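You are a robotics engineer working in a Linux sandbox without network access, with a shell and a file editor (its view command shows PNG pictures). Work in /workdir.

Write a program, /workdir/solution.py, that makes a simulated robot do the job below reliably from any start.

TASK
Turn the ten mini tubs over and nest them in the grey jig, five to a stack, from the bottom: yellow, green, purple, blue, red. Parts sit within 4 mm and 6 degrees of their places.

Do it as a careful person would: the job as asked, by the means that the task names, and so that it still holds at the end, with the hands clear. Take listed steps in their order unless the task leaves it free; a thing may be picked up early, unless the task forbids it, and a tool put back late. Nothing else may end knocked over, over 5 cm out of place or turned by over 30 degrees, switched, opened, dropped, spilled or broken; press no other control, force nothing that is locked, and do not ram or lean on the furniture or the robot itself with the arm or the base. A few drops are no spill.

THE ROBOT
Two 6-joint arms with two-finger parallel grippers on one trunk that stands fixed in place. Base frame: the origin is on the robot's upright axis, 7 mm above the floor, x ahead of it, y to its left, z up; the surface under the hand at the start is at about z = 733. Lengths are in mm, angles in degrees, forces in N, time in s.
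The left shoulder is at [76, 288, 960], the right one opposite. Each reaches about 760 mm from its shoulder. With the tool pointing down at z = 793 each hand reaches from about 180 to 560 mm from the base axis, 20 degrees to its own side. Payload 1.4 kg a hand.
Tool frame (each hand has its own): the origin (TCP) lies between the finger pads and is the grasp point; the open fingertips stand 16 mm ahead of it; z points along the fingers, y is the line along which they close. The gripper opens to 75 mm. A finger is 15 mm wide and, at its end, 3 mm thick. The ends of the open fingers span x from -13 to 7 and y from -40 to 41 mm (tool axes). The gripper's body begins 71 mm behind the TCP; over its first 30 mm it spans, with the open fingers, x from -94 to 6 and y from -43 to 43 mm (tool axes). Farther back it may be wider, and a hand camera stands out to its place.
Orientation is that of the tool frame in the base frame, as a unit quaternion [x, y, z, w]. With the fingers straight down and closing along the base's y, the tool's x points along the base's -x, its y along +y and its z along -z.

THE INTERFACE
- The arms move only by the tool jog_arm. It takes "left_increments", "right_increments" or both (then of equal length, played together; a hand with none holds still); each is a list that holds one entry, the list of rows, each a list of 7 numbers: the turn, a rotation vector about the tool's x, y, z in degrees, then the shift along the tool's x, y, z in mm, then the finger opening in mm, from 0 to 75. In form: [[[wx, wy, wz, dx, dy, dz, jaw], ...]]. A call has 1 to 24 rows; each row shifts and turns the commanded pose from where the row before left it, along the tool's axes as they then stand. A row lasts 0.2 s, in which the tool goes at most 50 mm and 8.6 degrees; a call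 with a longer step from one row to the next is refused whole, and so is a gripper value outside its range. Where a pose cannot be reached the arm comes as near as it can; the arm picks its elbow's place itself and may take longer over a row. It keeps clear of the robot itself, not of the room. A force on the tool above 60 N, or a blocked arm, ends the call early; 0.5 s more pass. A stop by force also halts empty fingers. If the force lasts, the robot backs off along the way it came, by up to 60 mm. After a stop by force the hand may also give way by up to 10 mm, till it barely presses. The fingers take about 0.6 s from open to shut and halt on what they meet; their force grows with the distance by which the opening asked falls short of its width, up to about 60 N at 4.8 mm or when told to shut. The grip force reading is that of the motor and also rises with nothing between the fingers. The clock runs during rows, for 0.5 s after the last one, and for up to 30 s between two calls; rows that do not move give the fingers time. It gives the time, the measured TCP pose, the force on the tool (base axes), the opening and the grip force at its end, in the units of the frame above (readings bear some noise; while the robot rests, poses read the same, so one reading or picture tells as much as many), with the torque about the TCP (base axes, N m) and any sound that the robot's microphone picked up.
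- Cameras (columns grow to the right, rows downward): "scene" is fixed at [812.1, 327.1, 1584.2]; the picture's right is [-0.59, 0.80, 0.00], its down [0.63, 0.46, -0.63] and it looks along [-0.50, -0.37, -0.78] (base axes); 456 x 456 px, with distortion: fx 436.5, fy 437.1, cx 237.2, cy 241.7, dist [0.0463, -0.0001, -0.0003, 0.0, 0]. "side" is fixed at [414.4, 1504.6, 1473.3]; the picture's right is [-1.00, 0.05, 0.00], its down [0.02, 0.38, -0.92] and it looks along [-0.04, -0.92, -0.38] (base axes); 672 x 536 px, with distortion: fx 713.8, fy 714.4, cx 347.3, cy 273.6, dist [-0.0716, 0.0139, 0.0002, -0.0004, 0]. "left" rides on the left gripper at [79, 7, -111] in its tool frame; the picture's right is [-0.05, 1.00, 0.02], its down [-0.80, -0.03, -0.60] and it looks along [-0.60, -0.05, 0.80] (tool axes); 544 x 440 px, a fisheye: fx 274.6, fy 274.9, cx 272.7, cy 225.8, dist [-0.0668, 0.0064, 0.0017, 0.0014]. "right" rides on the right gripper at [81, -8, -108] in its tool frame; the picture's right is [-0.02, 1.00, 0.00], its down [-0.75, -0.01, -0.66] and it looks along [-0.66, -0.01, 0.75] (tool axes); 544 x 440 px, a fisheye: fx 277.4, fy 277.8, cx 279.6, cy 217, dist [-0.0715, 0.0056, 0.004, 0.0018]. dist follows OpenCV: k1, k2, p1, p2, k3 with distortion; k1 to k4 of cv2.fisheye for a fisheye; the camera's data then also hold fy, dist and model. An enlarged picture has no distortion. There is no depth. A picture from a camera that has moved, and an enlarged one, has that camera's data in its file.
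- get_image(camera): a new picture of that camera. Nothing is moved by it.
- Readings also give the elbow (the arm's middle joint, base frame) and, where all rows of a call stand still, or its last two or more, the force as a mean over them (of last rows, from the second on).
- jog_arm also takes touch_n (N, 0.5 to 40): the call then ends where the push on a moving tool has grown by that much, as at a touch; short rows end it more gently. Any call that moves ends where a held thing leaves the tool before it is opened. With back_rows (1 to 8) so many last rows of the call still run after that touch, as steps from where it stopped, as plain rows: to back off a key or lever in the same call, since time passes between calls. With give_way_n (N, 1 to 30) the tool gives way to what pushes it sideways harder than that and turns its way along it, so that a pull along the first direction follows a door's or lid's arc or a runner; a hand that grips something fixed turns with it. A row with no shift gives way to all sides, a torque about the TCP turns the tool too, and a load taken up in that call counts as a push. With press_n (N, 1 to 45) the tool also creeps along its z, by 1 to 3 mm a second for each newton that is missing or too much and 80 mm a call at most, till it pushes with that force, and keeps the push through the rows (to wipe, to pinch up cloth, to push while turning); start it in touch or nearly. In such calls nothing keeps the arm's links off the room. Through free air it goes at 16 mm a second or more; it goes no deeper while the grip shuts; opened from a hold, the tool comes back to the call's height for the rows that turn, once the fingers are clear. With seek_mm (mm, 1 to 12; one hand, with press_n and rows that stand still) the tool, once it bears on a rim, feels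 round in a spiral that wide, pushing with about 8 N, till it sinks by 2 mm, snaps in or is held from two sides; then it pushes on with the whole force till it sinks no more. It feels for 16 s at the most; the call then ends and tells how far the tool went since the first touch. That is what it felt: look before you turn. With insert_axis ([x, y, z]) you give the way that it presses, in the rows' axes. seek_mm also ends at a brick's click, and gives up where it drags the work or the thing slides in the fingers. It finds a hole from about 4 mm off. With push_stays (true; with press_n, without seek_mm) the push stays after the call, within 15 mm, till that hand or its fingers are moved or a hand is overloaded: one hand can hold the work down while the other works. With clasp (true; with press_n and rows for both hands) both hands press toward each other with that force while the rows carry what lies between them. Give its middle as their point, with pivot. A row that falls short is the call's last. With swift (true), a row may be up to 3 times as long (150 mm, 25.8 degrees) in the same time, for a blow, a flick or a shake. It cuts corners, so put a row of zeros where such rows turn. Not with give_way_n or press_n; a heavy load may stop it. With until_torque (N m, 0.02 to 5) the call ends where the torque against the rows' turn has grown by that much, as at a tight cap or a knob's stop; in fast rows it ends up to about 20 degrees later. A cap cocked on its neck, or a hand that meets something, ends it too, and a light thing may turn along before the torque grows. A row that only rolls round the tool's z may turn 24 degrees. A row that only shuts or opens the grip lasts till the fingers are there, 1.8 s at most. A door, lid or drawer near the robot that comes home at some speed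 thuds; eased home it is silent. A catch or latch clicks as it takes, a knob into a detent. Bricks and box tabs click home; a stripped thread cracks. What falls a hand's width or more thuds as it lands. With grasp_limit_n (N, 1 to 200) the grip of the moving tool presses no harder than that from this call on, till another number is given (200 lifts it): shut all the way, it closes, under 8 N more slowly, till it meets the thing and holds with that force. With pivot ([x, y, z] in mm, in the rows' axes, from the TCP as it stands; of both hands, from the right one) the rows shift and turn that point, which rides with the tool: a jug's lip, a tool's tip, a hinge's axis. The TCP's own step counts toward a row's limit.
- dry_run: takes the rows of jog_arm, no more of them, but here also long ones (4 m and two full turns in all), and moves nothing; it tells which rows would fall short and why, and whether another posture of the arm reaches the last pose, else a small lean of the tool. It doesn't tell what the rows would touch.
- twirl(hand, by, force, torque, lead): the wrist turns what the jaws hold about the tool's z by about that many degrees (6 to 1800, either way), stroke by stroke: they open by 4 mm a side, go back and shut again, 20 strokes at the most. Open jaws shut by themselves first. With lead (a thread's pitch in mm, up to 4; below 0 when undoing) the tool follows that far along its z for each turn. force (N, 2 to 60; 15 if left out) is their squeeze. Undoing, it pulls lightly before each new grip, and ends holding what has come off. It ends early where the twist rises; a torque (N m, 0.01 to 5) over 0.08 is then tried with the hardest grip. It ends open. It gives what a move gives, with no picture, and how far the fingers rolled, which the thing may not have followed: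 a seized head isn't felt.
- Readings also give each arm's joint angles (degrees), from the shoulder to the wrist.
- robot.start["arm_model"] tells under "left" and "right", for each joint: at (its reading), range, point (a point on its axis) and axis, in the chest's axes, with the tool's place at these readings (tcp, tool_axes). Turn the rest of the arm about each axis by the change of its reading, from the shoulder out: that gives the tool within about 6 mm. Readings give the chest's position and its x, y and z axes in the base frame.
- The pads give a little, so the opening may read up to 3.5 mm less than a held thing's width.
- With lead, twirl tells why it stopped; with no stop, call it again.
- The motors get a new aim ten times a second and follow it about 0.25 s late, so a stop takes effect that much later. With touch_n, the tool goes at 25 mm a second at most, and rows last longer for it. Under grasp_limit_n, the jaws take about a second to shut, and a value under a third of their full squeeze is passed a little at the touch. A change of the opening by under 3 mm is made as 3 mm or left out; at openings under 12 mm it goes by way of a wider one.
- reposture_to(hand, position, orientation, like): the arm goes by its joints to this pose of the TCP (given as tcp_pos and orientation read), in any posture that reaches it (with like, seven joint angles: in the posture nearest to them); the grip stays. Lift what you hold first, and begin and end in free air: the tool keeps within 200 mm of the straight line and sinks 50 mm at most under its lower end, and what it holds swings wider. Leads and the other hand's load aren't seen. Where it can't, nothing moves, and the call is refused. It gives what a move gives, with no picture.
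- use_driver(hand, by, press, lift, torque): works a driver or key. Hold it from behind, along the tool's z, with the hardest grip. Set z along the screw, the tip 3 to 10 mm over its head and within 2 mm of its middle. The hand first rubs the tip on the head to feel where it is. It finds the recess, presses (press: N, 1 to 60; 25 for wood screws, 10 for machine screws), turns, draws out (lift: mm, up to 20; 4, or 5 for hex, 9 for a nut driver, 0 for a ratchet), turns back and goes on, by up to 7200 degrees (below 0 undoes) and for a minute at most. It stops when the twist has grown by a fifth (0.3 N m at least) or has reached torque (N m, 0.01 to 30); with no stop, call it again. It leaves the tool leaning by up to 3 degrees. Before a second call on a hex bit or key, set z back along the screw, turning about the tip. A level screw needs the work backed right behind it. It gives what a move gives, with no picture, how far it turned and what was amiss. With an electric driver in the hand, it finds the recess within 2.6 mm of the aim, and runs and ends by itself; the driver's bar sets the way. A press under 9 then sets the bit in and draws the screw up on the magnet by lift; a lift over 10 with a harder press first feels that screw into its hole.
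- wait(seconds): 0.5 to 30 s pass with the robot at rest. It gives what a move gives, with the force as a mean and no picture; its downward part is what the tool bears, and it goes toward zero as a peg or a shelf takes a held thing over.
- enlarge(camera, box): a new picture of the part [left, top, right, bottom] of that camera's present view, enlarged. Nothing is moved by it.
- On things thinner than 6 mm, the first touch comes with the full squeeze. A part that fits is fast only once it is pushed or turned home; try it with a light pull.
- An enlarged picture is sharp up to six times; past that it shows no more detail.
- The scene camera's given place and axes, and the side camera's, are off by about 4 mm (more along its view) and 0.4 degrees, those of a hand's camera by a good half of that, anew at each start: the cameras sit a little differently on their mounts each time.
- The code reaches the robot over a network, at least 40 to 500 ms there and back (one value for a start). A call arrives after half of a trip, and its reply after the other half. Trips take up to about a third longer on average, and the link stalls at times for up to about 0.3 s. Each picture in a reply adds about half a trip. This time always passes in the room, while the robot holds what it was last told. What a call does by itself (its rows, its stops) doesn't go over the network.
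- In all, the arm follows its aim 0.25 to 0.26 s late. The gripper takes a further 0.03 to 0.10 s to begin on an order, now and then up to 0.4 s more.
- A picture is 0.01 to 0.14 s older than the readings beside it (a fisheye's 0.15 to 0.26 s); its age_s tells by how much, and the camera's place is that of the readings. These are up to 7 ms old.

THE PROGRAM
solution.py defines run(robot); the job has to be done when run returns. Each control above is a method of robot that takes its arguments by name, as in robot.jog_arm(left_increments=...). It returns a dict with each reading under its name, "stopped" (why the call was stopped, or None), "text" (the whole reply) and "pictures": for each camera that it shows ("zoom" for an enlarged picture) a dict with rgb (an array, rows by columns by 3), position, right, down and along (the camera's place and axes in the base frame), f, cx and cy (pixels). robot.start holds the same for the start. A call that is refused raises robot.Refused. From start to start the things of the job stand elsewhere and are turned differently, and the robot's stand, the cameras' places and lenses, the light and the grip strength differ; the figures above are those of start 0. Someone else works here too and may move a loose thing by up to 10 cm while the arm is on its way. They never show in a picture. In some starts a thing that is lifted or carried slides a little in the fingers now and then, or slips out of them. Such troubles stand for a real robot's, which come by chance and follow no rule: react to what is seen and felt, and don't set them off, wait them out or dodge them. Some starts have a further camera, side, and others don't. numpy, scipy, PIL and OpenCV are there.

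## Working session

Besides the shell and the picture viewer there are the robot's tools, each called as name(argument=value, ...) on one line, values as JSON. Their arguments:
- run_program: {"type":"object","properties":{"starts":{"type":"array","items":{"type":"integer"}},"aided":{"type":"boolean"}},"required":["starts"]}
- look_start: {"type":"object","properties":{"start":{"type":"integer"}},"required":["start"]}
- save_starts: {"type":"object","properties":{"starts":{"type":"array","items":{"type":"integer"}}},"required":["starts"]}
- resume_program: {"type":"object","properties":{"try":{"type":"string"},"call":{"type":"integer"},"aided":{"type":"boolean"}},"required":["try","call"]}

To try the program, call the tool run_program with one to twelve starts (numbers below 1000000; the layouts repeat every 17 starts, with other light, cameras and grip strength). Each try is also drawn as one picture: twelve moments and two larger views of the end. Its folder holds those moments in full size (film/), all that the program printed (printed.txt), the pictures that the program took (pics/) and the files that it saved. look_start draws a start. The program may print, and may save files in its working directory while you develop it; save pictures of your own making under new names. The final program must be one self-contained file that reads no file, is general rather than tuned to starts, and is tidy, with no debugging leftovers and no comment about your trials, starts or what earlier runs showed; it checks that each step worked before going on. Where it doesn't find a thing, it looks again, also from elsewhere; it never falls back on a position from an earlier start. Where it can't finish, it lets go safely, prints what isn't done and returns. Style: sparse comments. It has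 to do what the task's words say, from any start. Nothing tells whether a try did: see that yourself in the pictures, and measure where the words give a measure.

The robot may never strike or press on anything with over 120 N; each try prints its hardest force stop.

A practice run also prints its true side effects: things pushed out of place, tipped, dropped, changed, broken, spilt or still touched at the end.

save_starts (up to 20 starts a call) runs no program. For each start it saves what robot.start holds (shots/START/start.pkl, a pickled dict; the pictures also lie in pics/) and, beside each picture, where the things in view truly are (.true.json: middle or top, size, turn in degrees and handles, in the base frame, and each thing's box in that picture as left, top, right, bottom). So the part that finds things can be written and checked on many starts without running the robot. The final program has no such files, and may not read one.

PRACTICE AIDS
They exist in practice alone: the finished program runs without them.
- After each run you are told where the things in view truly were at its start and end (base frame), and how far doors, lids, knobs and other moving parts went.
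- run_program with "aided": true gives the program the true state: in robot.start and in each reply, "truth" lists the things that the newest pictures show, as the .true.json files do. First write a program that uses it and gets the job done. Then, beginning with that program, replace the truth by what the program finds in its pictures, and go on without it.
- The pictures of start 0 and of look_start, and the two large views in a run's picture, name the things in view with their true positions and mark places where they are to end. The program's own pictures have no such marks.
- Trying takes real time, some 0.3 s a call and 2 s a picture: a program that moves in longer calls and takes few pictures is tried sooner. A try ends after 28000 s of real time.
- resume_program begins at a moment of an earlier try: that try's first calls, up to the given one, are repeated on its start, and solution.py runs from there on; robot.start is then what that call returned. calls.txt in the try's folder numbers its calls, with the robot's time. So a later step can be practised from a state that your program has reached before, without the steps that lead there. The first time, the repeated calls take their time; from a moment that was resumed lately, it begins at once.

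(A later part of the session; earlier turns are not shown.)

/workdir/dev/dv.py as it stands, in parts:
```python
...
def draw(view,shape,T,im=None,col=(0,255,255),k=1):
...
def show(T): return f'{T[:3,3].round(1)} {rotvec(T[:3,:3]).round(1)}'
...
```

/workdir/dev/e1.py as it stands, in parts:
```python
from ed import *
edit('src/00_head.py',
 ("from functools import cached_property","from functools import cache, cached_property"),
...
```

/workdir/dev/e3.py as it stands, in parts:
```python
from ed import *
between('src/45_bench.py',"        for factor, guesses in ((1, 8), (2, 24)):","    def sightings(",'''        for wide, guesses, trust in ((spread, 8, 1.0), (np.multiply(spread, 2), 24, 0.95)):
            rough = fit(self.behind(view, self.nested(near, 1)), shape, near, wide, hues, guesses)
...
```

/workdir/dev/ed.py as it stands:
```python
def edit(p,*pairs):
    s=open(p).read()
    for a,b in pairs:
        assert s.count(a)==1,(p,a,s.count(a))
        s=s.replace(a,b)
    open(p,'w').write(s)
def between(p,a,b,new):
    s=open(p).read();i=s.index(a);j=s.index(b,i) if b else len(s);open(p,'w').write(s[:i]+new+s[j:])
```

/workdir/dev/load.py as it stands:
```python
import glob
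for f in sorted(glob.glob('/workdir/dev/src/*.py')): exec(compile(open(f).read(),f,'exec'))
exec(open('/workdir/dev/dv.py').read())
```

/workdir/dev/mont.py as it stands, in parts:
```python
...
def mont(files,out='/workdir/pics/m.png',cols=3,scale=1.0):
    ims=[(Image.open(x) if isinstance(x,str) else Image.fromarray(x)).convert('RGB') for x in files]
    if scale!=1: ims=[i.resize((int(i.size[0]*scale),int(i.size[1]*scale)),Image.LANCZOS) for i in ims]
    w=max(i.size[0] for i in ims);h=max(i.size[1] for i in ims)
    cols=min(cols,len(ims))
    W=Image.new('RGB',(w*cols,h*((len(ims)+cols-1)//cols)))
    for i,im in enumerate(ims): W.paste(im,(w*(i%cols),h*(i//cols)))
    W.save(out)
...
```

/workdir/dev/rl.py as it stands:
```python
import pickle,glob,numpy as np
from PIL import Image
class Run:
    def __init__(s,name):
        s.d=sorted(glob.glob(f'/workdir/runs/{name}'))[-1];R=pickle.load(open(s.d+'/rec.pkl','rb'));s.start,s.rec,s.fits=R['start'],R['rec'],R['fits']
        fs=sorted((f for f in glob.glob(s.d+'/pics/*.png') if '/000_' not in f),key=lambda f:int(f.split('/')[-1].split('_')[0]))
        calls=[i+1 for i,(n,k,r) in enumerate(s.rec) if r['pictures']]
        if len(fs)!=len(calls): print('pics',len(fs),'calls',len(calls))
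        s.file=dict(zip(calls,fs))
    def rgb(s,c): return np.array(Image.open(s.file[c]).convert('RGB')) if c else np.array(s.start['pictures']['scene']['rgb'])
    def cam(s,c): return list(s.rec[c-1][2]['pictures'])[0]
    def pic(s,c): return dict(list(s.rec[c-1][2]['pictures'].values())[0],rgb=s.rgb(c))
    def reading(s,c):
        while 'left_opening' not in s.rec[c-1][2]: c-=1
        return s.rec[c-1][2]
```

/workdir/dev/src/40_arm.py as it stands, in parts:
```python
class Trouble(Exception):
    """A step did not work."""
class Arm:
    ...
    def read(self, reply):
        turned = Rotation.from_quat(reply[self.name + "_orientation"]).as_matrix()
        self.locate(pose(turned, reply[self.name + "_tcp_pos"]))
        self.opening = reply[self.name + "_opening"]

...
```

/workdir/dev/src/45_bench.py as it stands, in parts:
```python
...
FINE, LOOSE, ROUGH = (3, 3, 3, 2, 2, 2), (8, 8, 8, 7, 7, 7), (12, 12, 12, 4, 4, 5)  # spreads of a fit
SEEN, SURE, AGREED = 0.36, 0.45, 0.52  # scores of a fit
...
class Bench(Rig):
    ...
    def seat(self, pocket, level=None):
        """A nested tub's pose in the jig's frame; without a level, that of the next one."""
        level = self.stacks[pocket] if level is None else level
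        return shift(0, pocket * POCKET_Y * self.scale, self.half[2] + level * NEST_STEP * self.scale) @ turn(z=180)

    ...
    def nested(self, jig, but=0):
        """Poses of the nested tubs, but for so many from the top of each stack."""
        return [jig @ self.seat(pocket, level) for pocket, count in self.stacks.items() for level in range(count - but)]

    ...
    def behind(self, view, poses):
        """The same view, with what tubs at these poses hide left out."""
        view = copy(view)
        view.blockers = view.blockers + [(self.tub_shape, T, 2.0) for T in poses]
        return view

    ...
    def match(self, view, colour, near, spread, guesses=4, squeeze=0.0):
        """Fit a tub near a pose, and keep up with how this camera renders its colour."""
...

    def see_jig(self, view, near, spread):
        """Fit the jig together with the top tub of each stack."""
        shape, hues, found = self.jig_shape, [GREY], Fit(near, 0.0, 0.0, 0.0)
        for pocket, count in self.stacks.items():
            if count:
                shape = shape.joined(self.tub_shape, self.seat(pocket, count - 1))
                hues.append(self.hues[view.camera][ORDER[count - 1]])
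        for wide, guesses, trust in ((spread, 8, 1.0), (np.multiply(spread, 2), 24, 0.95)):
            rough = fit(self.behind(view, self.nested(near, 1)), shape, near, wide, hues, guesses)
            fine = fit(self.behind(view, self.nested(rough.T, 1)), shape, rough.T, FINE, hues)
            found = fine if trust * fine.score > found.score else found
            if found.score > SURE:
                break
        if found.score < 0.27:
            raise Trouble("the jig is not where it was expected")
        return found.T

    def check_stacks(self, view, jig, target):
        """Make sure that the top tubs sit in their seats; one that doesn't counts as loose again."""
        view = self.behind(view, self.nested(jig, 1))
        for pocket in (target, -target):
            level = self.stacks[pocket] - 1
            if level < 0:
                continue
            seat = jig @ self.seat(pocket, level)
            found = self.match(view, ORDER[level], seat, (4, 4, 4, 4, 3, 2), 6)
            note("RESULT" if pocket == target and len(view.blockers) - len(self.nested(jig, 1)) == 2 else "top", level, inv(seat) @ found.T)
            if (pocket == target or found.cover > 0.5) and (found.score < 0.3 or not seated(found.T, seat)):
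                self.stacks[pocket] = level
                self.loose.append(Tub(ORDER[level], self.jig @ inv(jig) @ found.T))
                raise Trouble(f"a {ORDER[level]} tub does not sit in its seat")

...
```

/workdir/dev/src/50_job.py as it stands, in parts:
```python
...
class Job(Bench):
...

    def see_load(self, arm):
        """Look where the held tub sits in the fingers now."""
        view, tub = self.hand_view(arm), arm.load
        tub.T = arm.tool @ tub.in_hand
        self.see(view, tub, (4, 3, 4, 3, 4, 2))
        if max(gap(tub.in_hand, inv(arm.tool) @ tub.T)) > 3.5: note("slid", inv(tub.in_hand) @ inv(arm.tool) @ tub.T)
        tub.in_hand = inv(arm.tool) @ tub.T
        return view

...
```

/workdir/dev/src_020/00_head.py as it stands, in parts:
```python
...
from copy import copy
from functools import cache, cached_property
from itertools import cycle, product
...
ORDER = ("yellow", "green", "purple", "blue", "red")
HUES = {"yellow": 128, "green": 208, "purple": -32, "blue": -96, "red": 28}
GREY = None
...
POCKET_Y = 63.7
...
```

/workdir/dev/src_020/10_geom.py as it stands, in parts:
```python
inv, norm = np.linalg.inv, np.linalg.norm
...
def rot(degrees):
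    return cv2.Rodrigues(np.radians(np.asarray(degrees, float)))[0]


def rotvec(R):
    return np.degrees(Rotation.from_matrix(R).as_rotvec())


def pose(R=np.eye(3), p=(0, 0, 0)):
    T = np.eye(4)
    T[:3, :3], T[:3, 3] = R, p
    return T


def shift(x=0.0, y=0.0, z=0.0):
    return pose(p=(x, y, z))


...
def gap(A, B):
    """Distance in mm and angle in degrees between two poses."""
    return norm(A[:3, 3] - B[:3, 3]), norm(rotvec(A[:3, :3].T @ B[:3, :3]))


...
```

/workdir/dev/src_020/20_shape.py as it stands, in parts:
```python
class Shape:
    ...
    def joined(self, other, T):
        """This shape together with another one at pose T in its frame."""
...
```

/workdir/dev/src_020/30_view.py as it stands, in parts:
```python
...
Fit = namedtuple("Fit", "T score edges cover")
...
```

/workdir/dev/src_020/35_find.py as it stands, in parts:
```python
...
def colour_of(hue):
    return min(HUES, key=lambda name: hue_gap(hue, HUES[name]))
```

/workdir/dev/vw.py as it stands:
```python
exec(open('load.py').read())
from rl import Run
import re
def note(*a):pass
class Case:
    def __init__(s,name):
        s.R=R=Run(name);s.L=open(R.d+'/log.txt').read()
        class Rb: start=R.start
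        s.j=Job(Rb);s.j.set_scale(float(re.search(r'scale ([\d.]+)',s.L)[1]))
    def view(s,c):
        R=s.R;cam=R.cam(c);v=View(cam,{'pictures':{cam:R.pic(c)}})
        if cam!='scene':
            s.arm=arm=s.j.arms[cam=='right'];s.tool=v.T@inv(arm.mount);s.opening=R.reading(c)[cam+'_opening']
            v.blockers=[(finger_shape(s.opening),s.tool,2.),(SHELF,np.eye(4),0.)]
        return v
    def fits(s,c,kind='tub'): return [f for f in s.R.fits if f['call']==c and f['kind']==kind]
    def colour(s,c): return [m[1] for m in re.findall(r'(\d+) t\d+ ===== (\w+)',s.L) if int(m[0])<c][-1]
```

```bash
cd /workdir/dev; cat > jb0.py <<'EOF'
# collect jig views
exec(open('vw.py').read())
import os
out=[]
for d in sorted(glob.glob('../runs/019*')+glob.glob('../runs/02[01]*')):
    name=os.path.basename(d);C=Case(name);R=C.R
    pk=[(int(m[0]),int(m[1])) for m in re.findall(r'(\d+) t\d+ pocket \w+ (-?1)',C.L)]
    calls=sorted({f['call'] for f in R.fits if f['kind']=='jig' and f['who'] in('offset','place')})
    prev=None
    for c in calls:
        fs=C.fits(c,'jig');c0,pocket=[p for p in pk if p[0]<c][-1]
        hs=fs[0]['hue'][1:];lv=[ORDER.index(colour_of(h))+1 for h in hs]
        st={1:0,-1:0} if not lv else ({pocket:0,-pocket:lv[0]} if len(lv)==1 else {1:lv[0],-1:lv[1]})
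        st={1:st[1],-1:st[-1]}
        f=fs[1] if len(fs)<4 or 0.95*fs[3]['score'][0]<=fs[1]['score'][0] else fs[3]
        ld=[g for g in C.fits(c) if g['who']=='see_load']
        load=max(ld,key=lambda g:g['score'][0])['T'] if ld else None
        cam=R.cam(c);hues=dict(HUES)
        for g in R.fits:
            if g['call']<=c and g['call']>0 and R.cam(g['call'])==cam:
                for h in g['hue']:
                    if h is not None: hues[colour_of(h)]=h
        kind='first' if prev!=c0 else ('after' if f['who']=='place' else 'entry');prev=c0
        out.append(dict(name=name,c=c,c0=c0,pocket=pocket,st=st,T=f['T'],score=f['score'][0],start=fs[0]['start'],load=load,hues=hues,kind=kind))
pickle.dump(out,open('jb.pkl','wb'))
from collections import Counter
print(Counter(o['kind'] for o in out))
F=[o for o in out if o['kind']=='first']
E=np.array([np.r_[(inv(o['start'])@o['T'])[:3,3],rotvec((inv(o['start'])@o['T'])[:3,:3])] for o in F]);print(E.std(0),np.abs(E).max(0))
for a,b in zip(out,out[1:]):
    if b['kind']!='first':
        S=shift(0,a['pocket']*POCKET_Y,50)
        d,an=gap(a['T']@S,b['T']@S)
        if d>5 or an>2.5: print(a['name'],a['c'],b['c'],b['kind'],a['st'],a['pocket'],round(a['score'],2),round(b['score'],2),show(inv(a['T']@S)@b['T']@S))
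for k in('first','entry','after'): print(k,np.percentile([o['score'] for o in out if o['kind']==k],[0,2,10,50,90]))
EOF
python3 jb0.py
```

```text
Counter({'entry': 299, 'first': 193, 'after': 178})
[5.01 6.62 5.69 1.46 1.18 1.07] [21.15 33.25 22.85  6.36  5.43  5.53]
019_start10 30 33 entry {1: 0, -1: 0} -1 0.5 0.53 [ 0.7 -0.4  5.6] [-0.3 -0.2  0.1]
019_start10 68 70 entry {1: 0, -1: 1} 1 0.47 0.51 [3.6 5.  5.2] [-0.1  0.3  0.1]
019_start10 74 77 after {1: 0, -1: 1} 1 0.53 0.5 [ 3.3 -4.1  1.1] [-0.4 -0.2  0.1]
019_start10 334 338 after {1: 4, -1: 4} -1 0.51 0.53 [ 1.2 -2.8 -4.8] [ 1.6  0.3 -0.1]
019_start11 45 48 after {1: 0, -1: 0} -1 0.56 0.51 [4.3 3.1 2.2] [ 0.3 -0.1  0. ]
019_start11 189 191 entry {1: 3, -1: 2} -1 0.49 0.48 [-4.4  2.6 -0.4] [0.  0.1 0.4]
019_start11 193 197 after {1: 3, -1: 2} -1 0.5 0.46 [ 4.3 -2.   2.2] [ 0.7 -0.1 -0.2]
019_start11 304 308 after {1: 4, -1: 4} -1 0.53 0.52 [ 3.8 -2.5  2.4] [1.1 0.4 0.2]
019_start13 28 30 entry {1: 0, -1: 0} -1 0.54 0.57 [-3.7 -1.   3.5] [0.1 0.  0. ]
019_start13 36 39 entry {1: 0, -1: 0} -1 0.55 0.53 [ 2.9 -1.   4.7] [ 0.1 -0.3 -0.3]
019_start13 43 46 after {1: 0, -1: 0} -1 0.56 0.56 [7.7 2.4 0.1] [0.1 0.  0.1]
019_start13 72 75 after {1: 0, -1: 1} 1 0.57 0.52 [-3.9 -3.1 -1.6] [-0.5 -0.5  0.3]
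019_start13 155 159 after {1: 2, -1: 1} -1 0.44 0.54 [ 4.  -0.7  3.2] [-0.3  0.2 -0.1]
019_start15 68 71 after {1: 0, -1: 1} 1 0.56 0.55 [3.3 4.  0.3] [-0.1  0.   0.3]
019_start15 167 171 after {1: 2, -1: 2} 1 0.51 0.52 [ 3.6  3.7 -2.3] [-2.  -0.3 -0.1]
019_start22 36 39 after {1: 0, -1: 0} -1 0.53 0.5 [ 6.1 -4.1 -1.8] [ 0.2  0.2 -0. ]
019_start22 209 212 entry {1: 3, -1: 2} -1 0.51 0.51 [-6.   2.2  1.4] [ 0.2 -0.5  0.2]
019_start22 215 219 after {1: 3, -1: 2} -1 0.51 0.48 [ 3.4 -5.4 -5.4] [ 1.3  0.9 -0.1]
019_start22 247 251 after {1: 3, -1: 3} 1 0.51 0.54 [ 2.   4.6 -3.8] [-1.7 -0.2  0.1]
019_start22 273 277 entry {1: 4, -1: 3} -1 0.52 0.53 [-4.4  3.7  1.3] [ 0.3 -0.   0.1]
019_start22 281 285 after {1: 4, -1: 3} -1 0.52 0.53 [ 4.8 -5.4 -0.8] [ 0.1  0.1 -0.3]
019_start22 313 317 after {1: 4, -1: 4} -1 0.53 0.52 [ 3.4 -4.1 -1.1] [ 0.6 -0.3 -0.3]
019_start25 74 77 after {1: 0, -1: 1} 1 0.56 0.52 [ 4.2  4.8 -0.4] [ 0.1 -0.   0.1]
019_start25 118 122 after {1: 1, -1: 1} 1 0.51 0.53 [ 3.3  6.6 -1.1] [0.1 0.2 0.3]
019_start25 174 176 entry {1: 2, -1: 2} 1 0.54 0.55 [-4.3 -4.4  0.2] [ 0.1  0.1 -0.2]
019_start25 176 180 after {1: 2, -1: 2} 1 0.55 0.56 [ 2.7  4.3 -0.4] [-0.6  0.2  0.2]
020_start10 60 62 entry {1: 0, -1: 1} 1 0.52 0.51 [4.6 5.2 7.1] [-0.3 -0.2  0.4]
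020_start10 72 75 after {1: 0, -1: 1} 1 0.51 0.48 [-0.4 -9.3 -1.2] [-0.2  0.2 -0.4]
020_start10 172 174 entry {1: 2, -1: 2} 1 0.46 0.45 [-1.9  3.6  4.6] [ 1.9 -1.1  0.6]
020_start10 174 178 after {1: 2, -1: 2} 1 0.45 0.47 [-0.5 -4.9 -1.5] [ 0.   0.1 -0.2]
020_start10 249 252 entry {1: 3, -1: 3} 1 0.46 0.46 [0.5 5.8 4.2] [-0.6 -0.6  0.8]
020_start10 254 258 after {1: 3, -1: 3} 1 0.47 0.44 [-1.7 -6.9 -3. ] [-0.2  0.  -0.3]
020_start13 31 35 entry {1: 0, -1: 0} -1 0.53 0.56 [ 0.1 -3.   5.7] [ 0.1 -0.6  0.1]
020_start13 37 40 after {1: 0, -1: 0} -1 0.58 0.53 [ 3.   5.5 -3.9] [ 0.3  0.4 -0.1]
020_start13 185 187 entry {1: 3, -1: 2} -1 0.47 0.45 [-2.  -5.8 -1.1] [ 0.1  0.1 -0.4]
020_start13 243 245 entry {1: 4, -1: 3} -1 0.48 0.45 [-2.5 -2.8 -3.8] [0.6 0.  0.5]
020_start13 286 288 entry {1: 4, -1: 4} -1 0.47 0.46 [-0.9 -5.4 -2.3] [-0.1 -0.4 -0.5]
020_start13 290 294 after {1: 4, -1: 4} -1 0.45 0.47 [-2.7  6.3 -5.4] [-0.3  1.2  0.1]
020_start16 59 62 after {1: 0, -1: 1} 1 0.43 0.51 [ 5.6 -3.9  0.5] [-0.3  0.  -0.1]
020_start16 85 87 entry {1: 1, -1: 1} 1 0.52 0.51 [-2.9  4.6  0.7] [ 0.4 -0.1  0.5]
020_start16 263 267 after {1: 4, -1: 4} -1 0.52 0.48 [-3.1  4.6 -4.2] [-0.1  0.1  0.1]
020_start16 288 292 entry {1: 4, -1: 5} 1 0.53 0.53 [-0.3  5.7  2.4] [ 0.  -0.3  0.4]
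020_start25 71 74 after {1: 0, -1: 1} 1 0.48 0.45 [4.4 3.5 2.6] [ 0.3 -0.6  0. ]
020_start29 129 132 after {1: 0, -1: 1} 1 0.46 0.46 [-0.7 -8.2  0.6] [-0.6 -0.  -0.5]
020_start29 156 158 entry {1: 1, -1: 1} 1 0.48 0.45 [-1.6  3.6 -3.4] [-0.4  0.2 -0.2]
020_start29 217 221 after {1: 2, -1: 2} 1 0.46 0.48 [-2.3 -5.5 -0.7] [ 0.7 -0.2  0. ]
020_start29 271 273 entry {1: 3, -1: 3} 1 0.55 0.49 [ 1.1  5.9 -1.7] [-0.   0.2  0.2]
020_start29 275 279 after {1: 3, -1: 3} 1 0.49 0.52 [-2.3 -4.8 -0.7] [ 0.1 -0.  -0.2]
020_start29 364 366 entry {1: 4, -1: 5} 1 0.52 0.5 [ 0.3  6.4 -2.3] [-0.1  0.   0.2]
020_start29 369 373 after {1: 4, -1: 5} 1 0.53 0.51 [-2.5 -6.9 -2. ] [ 0.1  0.1 -0.3]
021_start34 405 409 entry {1: 1, -1: 1} 1 0.49 0.47 [2.3 4.6 0.1] [ 0.  -0.2  0.6]
021_start34 538 542 entry {1: 2, -1: 2} -1 0.35 0.2 [ 4.4 -5.9 -1.4] [4.6 1.  1.3]
021_start36 90 93 after {1: 0, -1: 1} 1 0.44 0.55 [4.1 5.1 0.9] [-0.2 -0.2 -0.1]
021_start37 57 60 after {1: 0, -1: 0} -1 0.62 0.55 [0.6 5.4 2. ] [ 0.3  0.1 -0. ]
021_start45 98 101 after {1: 1, -1: 0} -1 0.54 0.51 [3.3 3.4 2.8] [-0.4  0.2  0.2]
021_start45 292 296 entry {1: 3, -1: 2} -1 0.49 0.45 [ -4.2 -12.3 -21.6] [11.1 -0.9 -0.3]
021_start48 73 76 after {1: 0, -1: 0} -1 0.59 0.57 [ 4.6 -0.3  1.9] [0.2 0.2 0.1]
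first [0.35 0.4  0.44 0.5  0.55]
entry [0.2  0.39 0.44 0.5  0.56]
after [0.37 0.4  0.44 0.49 0.55]
```

```bash
cd /workdir/dev; cp -r src src_021; cat > jb1.py <<'EOF'
import os
os.environ['OMP_NUM_THREADS']=os.environ['OPENBLAS_NUM_THREADS']='1'
exec(open('vw.py').read())
cv2.setNumThreads(1)
from multiprocessing import Pool
O=[o for o in pickle.load(open('jb.pkl','rb')) if o['kind']=='first' and (o['name'],o['c']) not in (('021_start34',538),)]
step=int(sys.argv[1]) if len(sys.argv)>1 else 1
O=O[::step]+[o for o in O if (o['name'],o['c'])==('021_start45',292)]
CS={}
def one(io):
    i,o=io
    if o['name'] not in CS: CS[o['name']]=Case(o['name'])
    C=CS[o['name']];j=C.j;v=C.view(o['c']);j.stacks=dict(o['st']);j.hues[v.camera]=dict(o['hues'])
    v=j.behind(v,[o['load']]);rng=np.random.default_rng(o['c'])
    e=rng.normal(size=6)*[16,16,14,3,3,3];near=o['T']@pose(rot(e[3:]),e[:3]) if i<len(O)-1 else o['start']
    t=time.time()
    global sc
    sc=[]
    try: T=j.see_jig(v,near,(12,12,10,3,3,3))
    except Trouble: return o['name'],o['c'],o['st'],None,e,max(sc),time.time()-t
    S=j.seat(o['pocket']);D=inv(o['T']@S)@T@S
    return o['name'],o['c'],o['st'],np.r_[D[:3,3],rotvec(D[:3,:3])],e,max(sc[1::2]),time.time()-t
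_f=fit
def fit(*a,**k):
    F=_f(*a,**k);sc.append(F.score);return F
with Pool(2) as p: Rs=p.map(one,list(enumerate(O)),8)
ok=[]
for r in Rs:
    if r[3] is None or norm(r[3][:3])>4 or norm(r[3][3:])>2.5: print(r[0],r[1],r[2],r[3],'start',r[4].round(0),round(r[5],2))
    else: ok.append(r)
print(len(ok),'of',len(Rs),'mean',np.mean([r[3] for r in ok],0),'std',np.std([r[3] for r in ok],0),'score',np.percentile([r[5] for r in ok],[0,2,10,50,90]),'time',np.mean([r[6] for r in Rs]))
EOF
time python3 jb1.py
```

```text
021_start45 292 {1: 3, -1: 2} [  2.86  26.79 -23.12  -6.7    6.55   0.47] start [ -8. -26. -11.   1.  -0.   0.] 0.5
192 of 193 mean [-0.01  0.   -0.01  0.    0.01 -0.  ] std [0.06 0.06 0.15 0.05 0.1  0.02] score [0.37 0.41 0.45 0.5  0.55] time 0.5174139855439182
real	0m56.576s
user	1m48.487s
sys	0m2.530s
```

```bash
cd /workdir/dev; cat > jb2.py <<'EOF'
exec(open('vw.py').read())
o=[o for o in pickle.load(open('jb.pkl','rb')) if (o['name'],o['c'])==('021_start45',292)][0]
C=Case(o['name']);j=C.j;v=C.view(o['c']);j.stacks=dict(o['st']);j.hues[v.camera]=dict(o['hues']);v=j.behind(v,[o['load']])
rng=np.random.default_rng(0);res=[]
_f=fit
def fit(*a,**k):
    F=_f(*a,**k);res.append(F);return F
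for i in range(14):
    e=rng.normal(size=6)*[10,10,10,2,2,2];j.see_jig(v,o['T']@pose(rot(e[3:]),e[:3]),(12,12,10,3,3,3))
res=sorted(res[1::2],key=lambda F:-F.score)
for F in res: print(round(F.score,3),round(F.cover,2),show(inv(o['start'])@F.T))
shape=j.jig_shape
for p,c in j.stacks.items(): shape=shape.joined(j.tub_shape,j.seat(p,c-1))
ims=[draw(j.behind(v,j.nested(F.T,1)),shape,F.T,k=3)[150:900,500:1500] for F in (res[0],res[-1])]
mont(ims,cols=2,scale=0.85)
EOF
python3 jb2.py
```

```text
0.628 0.49 [ 10.6 -10.1   2. ] [-2.1  0.5 -0.1]
0.628 0.49 [ 10.6 -10.1   2. ] [-2.1  0.5 -0.1]
0.627 0.48 [ 10.6 -10.1   2. ] [-2.1  0.5 -0.1]
0.616 0.54 [ 10.6 -10.3   2.2] [-2.1  0.5 -0.1]
0.616 0.54 [ 10.6 -10.3   2.2] [-2.1  0.5 -0.1]
0.616 0.54 [ 10.6 -10.3   2.2] [-2.1  0.5 -0.1]
0.616 0.54 [ 10.6 -10.3   2.2] [-2.1  0.5 -0.1]
0.616 0.54 [ 10.6 -10.3   2.2] [-2.1  0.5 -0.1]
0.616 0.54 [ 10.6 -10.3   2.2] [-2.1  0.5 -0.1]
0.528 0.5 [11.5 -0.  -9.9] [4.1 1.5 0.7]
0.519 0.47 [ 12.2  10.8 -19.6] [6.6 2.2 1.1]
0.519 0.47 [ 12.2  10.8 -19.6] [6.6 2.2 1.1]
0.518 0.47 [ 12.2  10.8 -19.6] [6.5 2.2 1.1]
0.516 0.46 [ 12.2  10.8 -19.6] [6.6 2.2 1.1]
```

View /workdir/pics/m.png

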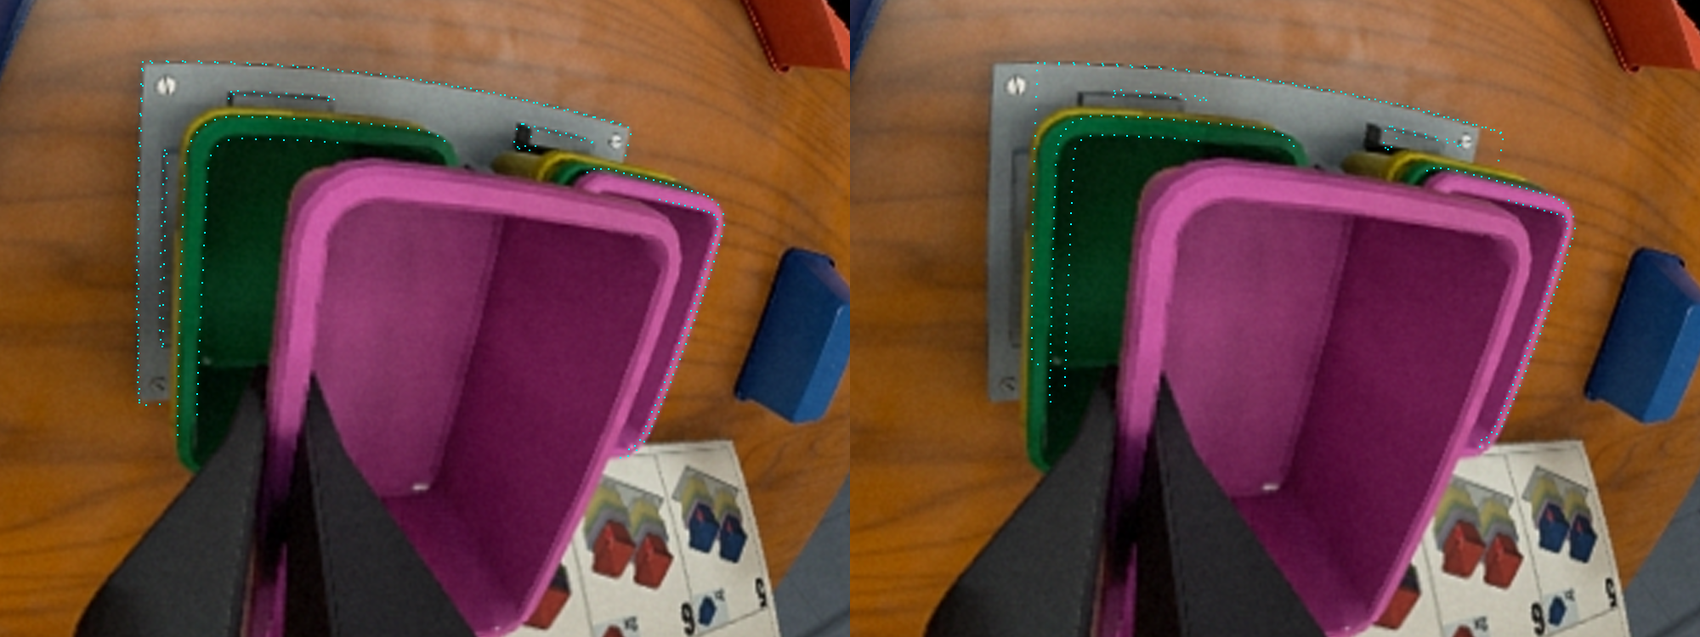

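```bash
cd /workdir/dev; cat > e.py <<'EOF'
from ed import *
between('src/45_bench.py','    def see_jig','    def check_stacks','''    def see_jig(self, view, near, spread):
        """Fit the jig together with the tubs that are nested in it."""
        shape = reduce(lambda whole, T: whole.joined(self.tub_shape, T), self.nested(np.eye(4)), self.jig_shape)
        hues = [GREY] + [self.hues[view.camera][colour] for colour in ORDER[: max(self.stacks.values())]]
        found = Fit(near, 0.0, 0.0, 0.0)
        for wide, guesses, trust in ((spread, 8, 1.0), (np.multiply(spread, 2), 24, 0.95)):
            fine = fit(view, shape, fit(view, shape, near, wide, hues, guesses).T, FINE, hues)
            found = fine if trust * fine.score > found.score else found
            if found.score > SURE:
                break
        if found.score < 0.27:
            raise Trouble("the jig is not where it was expected")
        return found.T

''')
edit('src/00_head.py',('cache, cached_property','cache, cached_property, reduce'))
EOF
python3 e.py; time python3 jb1.py 2
```

```text
021_start45 292 {1: 3, -1: 2} [ 4.68 15.11 26.2   5.03  1.56 -0.76] start [ -8. -26. -11.   1.  -0.   0.] 0.56
021_start45 292 {1: 3, -1: 2} [ 4.68 15.11 26.19  5.03  1.56 -0.76] start [ -8. -26. -11.   1.  -0.   0.] 0.56
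95 of 97 mean [-0.01 -0.02 -0.16  0.02 -0.01  0.01] std [0.29 0.18 0.54 0.17 0.16 0.11] score [0.37 0.39 0.42 0.47 0.53] time 1.3393550509030057
real	1m10.971s
user	2m2.157s
sys	0m13.738s
```

```bash
cd /workdir/dev; cat > jb3.py <<'EOF'
# stack checks on all recorded first / after views
import os
os.environ['OMP_NUM_THREADS']=os.environ['OPENBLAS_NUM_THREADS']='1'
exec(open('vw.py').read())
cv2.setNumThreads(1)
from multiprocessing import Pool
O=[o for o in pickle.load(open('jb.pkl','rb')) if o['kind']!='entry']
CS={}
def one(o):
    if o['name'] not in CS: CS[o['name']]=Case(o['name'])
    C=CS[o['name']];j=C.j;v=C.view(o['c']);j.stacks=dict(o['st']);j.hues[v.camera]=dict(o['hues'])
    try:
        if o['kind']=='first':
            v=j.behind(v,[o['load']]);jig=j.see_jig(v,o['start'],(12,12,10,3,3,3))
        else:
            jig=j.see_jig(j.behind(v,[o['start']@j.seat(o['pocket'])]),o['start'],FINE);j.stacks[o['pocket']]+=1
    except Trouble: return []
    v=j.behind(v,j.nested(jig,1));out=[]
    for p,n in j.stacks.items():
        if n:
            seat=jig@j.seat(p,n-1);F=j.match(v,ORDER[n-1],seat,(4,4,4,4,3,2),6);D=inv(seat)@F.T
            G=j.match(v,ORDER[n-1],seat,(.3,.3,.3,.3,.3,.3),1);E=inv(seat)@G.T
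            out.append(dict(name=o['name'],c=o['c'],kind=o['kind'],own=p==o['pocket'],n=n,d=np.r_[D[:3,3],rotvec(D[:3,:3])],score=F.score,cover=F.cover,s2=G.score,e=np.r_[E[:3,3],rotvec(E[:3,:3])],jd=gap(jig,o['T'])))
    return out
with Pool(2) as p: Rs=sum(p.map(one,O,8),[])
pickle.dump(Rs,open('jb3.pkl','wb'))
EOF
cat > jb4.py <<'EOF'
import pickle,numpy as np
np.set_printoptions(precision=1,suppress=True,linewidth=200)
Rs=pickle.load(open('jb3.pkl','rb'));norm=np.linalg.norm
for kind in('first','after'):
  for own in(1,0):
    S=[r for r in Rs if r['kind']==kind and r['own']==own];D=np.array([r['d'] for r in S])
    print('##',kind,own,len(S),'med',np.median(D,0),'std',D.std(0),'cover',np.percentile([100*r['cover'] for r in S],[0,10,50,90]),'score',np.percentile([100*r['score'] for r in S],[0,2,10,50]))
    for r in S:
        d=r['d']
        if (np.hypot(*d[:2])>3.5 or abs(d[2])>4.5 or norm(d[3:])>3 or r['score']<0.33) and (own or r['cover']>0.5): print('  ',r['name'],r['c'],r['n'],d,round(r['score'],2),round(r['cover'],2),'tight',round(r['s2'],2),r['e'])
print([(r['name'],r['c'],np.round(r['jd'],1)) for r in Rs if r['own'] and r['jd'][0]>4])
EOF
time python3 jb3.py; python3 jb4.py
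```

```text
## first 1 135 med [-0.2  0.  -0.4  0.2 -0.2  0. ] std [0.9 1.  1.5 0.7 0.8 0.6] cover [39.5 52.9 58.  70.1] score [ 6.2 54.9 58.6 64.3]
   019_start13 152 1 [ 4.1 -6.8  2.2  2.5  4.  -2.5] 0.06 0.62 tight 0.0 [ 0. -0. -0.  0. -0. -0.]
   020_start16 85 1 [-0.7  0.   4.6 -0.7  2.4  1.1] 0.66 0.55 tight 0.55 [-0.   0.2  0.3 -0.2 -0.1  0.4]
## first 0 169 med [-0.5  0.5 -0.5  0.   0.   0. ] std [1.2 2.2 1.9 1.4 0.7 0.6] cover [ 38.1  45.4  79.1 100. ] score [ 0.  40.2 51.8 56.9]
   019_start10 118 1 [-2.6  8.4 -6.8  1.6  0.6  0.8] 0.53 0.65 tight 0.46 [ 0.2  0.  -0.2 -0.2  0.2  0.2]
   019_start11 102 1 [-1.   6.8 -5.8  2.  -1.6 -0.9] 0.52 0.63 tight 0.47 [ 0.1 -0.1 -0.2  0.1 -0.   0.1]
   019_start11 189 3 [ 1.9  3.1  3.2 -0.1 -0.1  0. ] 0.54 0.51 tight 0.48 [ 0.1 -0.   0.1 -0.1 -0.1  0. ]
   019_start13 100 1 [-2.2  5.4 -3.6  1.9  0.1  0.1] 0.59 0.63 tight 0.52 [-0.2  0.   0.2  0.3 -0.   0.1]
   019_start15 107 1 [-2.6  5.9 -4.4  1.7  0.2  0.3] 0.62 0.63 tight 0.54 [-0.2  0.   0.1  0.1  0.1  0.1]
   019_start15 242 3 [ 2.9  3.4  4.4 -1.1  0.1  0.2] 0.57 0.64 tight 0.4 [ 0.   0.   0.1 -0.3 -0.1  0. ]
   019_start18 108 1 [-0.5  5.5 -4.1  1.8 -1.  -0.7] 0.53 0.55 tight 0.46 [ 0.2  0.1  0.   0.2  0.  -0. ]
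   019_start22 98 1 [-2.   5.6 -4.3  1.9 -0.2 -0.8] 0.52 0.59 tight 0.5 [-0.2 -0.2 -0.1  0.3  0.1 -0.1]
   019_start25 114 1 [-2.   7.4 -6.4  1.6 -0.9 -0.2] 0.58 0.61 tight 0.54 [ 0.1 -0.1 -0.2 -0.1 -0.1  0.1]
   019_start26 95 1 [-4.7  7.3 -5.7  3.   0.3 -0.4] 0.52 0.68 tight 0.41 [-0.4 -0.3 -0.   0.4  0.  -0.3]
   021_start34 68 1 [-3.5  6.7 -3.4  1.5  0.1 -0.7] 0.52 0.78 tight 0.48 [-0.2  0.   0.1 -0.1  0.   0. ]
   021_start34 109 1 [-1.7  5.  -1.6 -1.6  0.6  0.9] 0.53 0.67 tight 0.53 [-0.2  0.   0.1  0.   0.  -0.1]
   021_start34 137 1 [-1.3  4.8 -1.3 -1.5  0.5  0.7] 0.55 0.66 tight 0.54 [-0.2  0.   0.1  0.   0.  -0. ]
   021_start34 165 1 [-1.4  5.  -1.4 -1.6  0.5  0.6] 0.55 0.65 tight 0.54 [-0.2 -0.   0.1 -0.   0.  -0.1]
   021_start34 222 1 [-1.5  4.9 -1.3 -1.7  0.7  0.9] 0.55 0.64 tight 0.54 [-0.2  0.   0.1 -0.   0.1 -0. ]
   021_start34 250 1 [-1.4  5.2 -1.5 -1.3  0.5  1. ] 0.56 0.68 tight 0.54 [-0.2  0.   0.1  0.   0.  -0. ]
   021_start34 278 1 [-1.6  4.8 -1.4 -1.8  0.7  1. ] 0.54 0.65 tight 0.54 [-0.2 -0.   0.1  0.   0.  -0. ]
   021_start34 306 1 [-1.2  4.5 -1.1 -1.7  0.5  1.1] 0.55 0.66 tight 0.55 [-0.2 -0.   0.1  0.   0.   0. ]
   021_start36 257 1 [ 0.8  0.4  1.3  0.   0.4 -0.9] 0.0 1.0 tight 0.0 [ 0.1 -0.1  0.   0.1  0.1 -0.3]
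   021_start37 206 1 [ 2.1 -3.   0.  -3.2  0.5 -0.5] 0.0 0.59 tight 0.0 [ 0.4  0.  -0.2 -0.1  0.1  0.1]
   021_start37 250 1 [ 7.5  5.8  0.5 -5.6  2.2  0.3] 0.0 0.74 tight 0.0 [ 0.  -0.  -0.1  0.   0.  -0. ]
   021_start42 127 1 [-2.3  4.7 -2.   0.7  0.  -0.2] 0.54 0.72 tight 0.53 [-0.1  0.   0.1  0.  -0.   0. ]
## after 1 178 med [-0.1  0.   0.2  0.2 -0.1 -0.1] std [1.1 1.2 1.7 1.  0.5 0.6] cover [75.9 82.3 84.5 93.8] score [45.6 48.6 53.3 60.2]
   019_start10 289 4 [ 1.5 -3.8  3.9  1.4 -0.2 -0.5] 0.58 0.83 tight 0.2 [-0.1  0.6  0.4 -0.7 -0.1  0.2]
   019_start13 139 2 [  0.6  -0.6   7.6 -11.2  -0.7  -0.3] 0.55 0.81 tight 0.13 [-0.2 -0.6  0.6  0.2 -0.2 -0.2]
   019_start22 219 3 [ 2.  -1.3  4.5  0.9 -0.4 -0.5] 0.59 0.84 tight 0.36 [-0.2 -1.5  0.7  1.1 -0.2 -0.5]
   020_start18 255 4 [-3.   2.1 -3.8  0.5 -0.7  0.1] 0.61 0.85 tight 0.47 [-0.3 -0.2 -0.2 -0.1 -0.6  0. ]
   020_start23 208 4 [-2.6 -2.  -4.7  0.2 -0.7 -1. ] 0.63 0.8 tight 0.37 [-0.3  0.2 -0.6  0.5 -0.4 -0.3]
   020_start29 193 2 [-1.7  3.1 -2.7  1.4  1.3  0.2] 0.55 0.76 tight 0.4 [ 0.7  0.9 -0.5 -0.2  0.6 -0. ]
## after 0 154 med [-0.3  0.2 -0.5  0.1 -0.1  0.1] std [0.8 1.2 1.  0.7 0.5 0.5] cover [ 70.8  77.9  81.5 100. ] score [44.2 46.6 49.5 56.6]
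   019_start10 182 2 [-1.4  4.1 -1.1 -2.1  0.7  0.7] 0.51 0.78 tight 0.49 [-0.1  0.   0.1 -0.1  0.  -0.1]
   019_start15 361 5 [ 1.3 -2.6  4.6  1.5  0.3 -0. ] 0.58 0.8 tight 0.42 [ 0.   0.   0.  -0.1 -0.1 -0. ]
   019_start18 174 2 [ 0.3  1.9  0.5 -2.9  0.5  1.8] 0.49 0.79 tight 0.45 [ 0.2  0.1  0.  -0.   0.1  0.1]
   019_start18 262 4 [-0.4 -3.9 -0.7  0.7 -1.   0.9] 0.48 0.78 tight 0.37 [-0.2  0.1  0.1 -0.7 -0.4  0.1]
   019_start18 294 4 [-1.2 -3.8 -1.9  1.4 -0.9  1.2] 0.5 0.78 tight 0.4 [-0.3  0.1 -0.  -0.1 -0.4  0.1]
[('021_start45', 292, array([28.9,  5.3]))]
real	4m55.774s
user	8m51.824s
sys	0m50.683s
```

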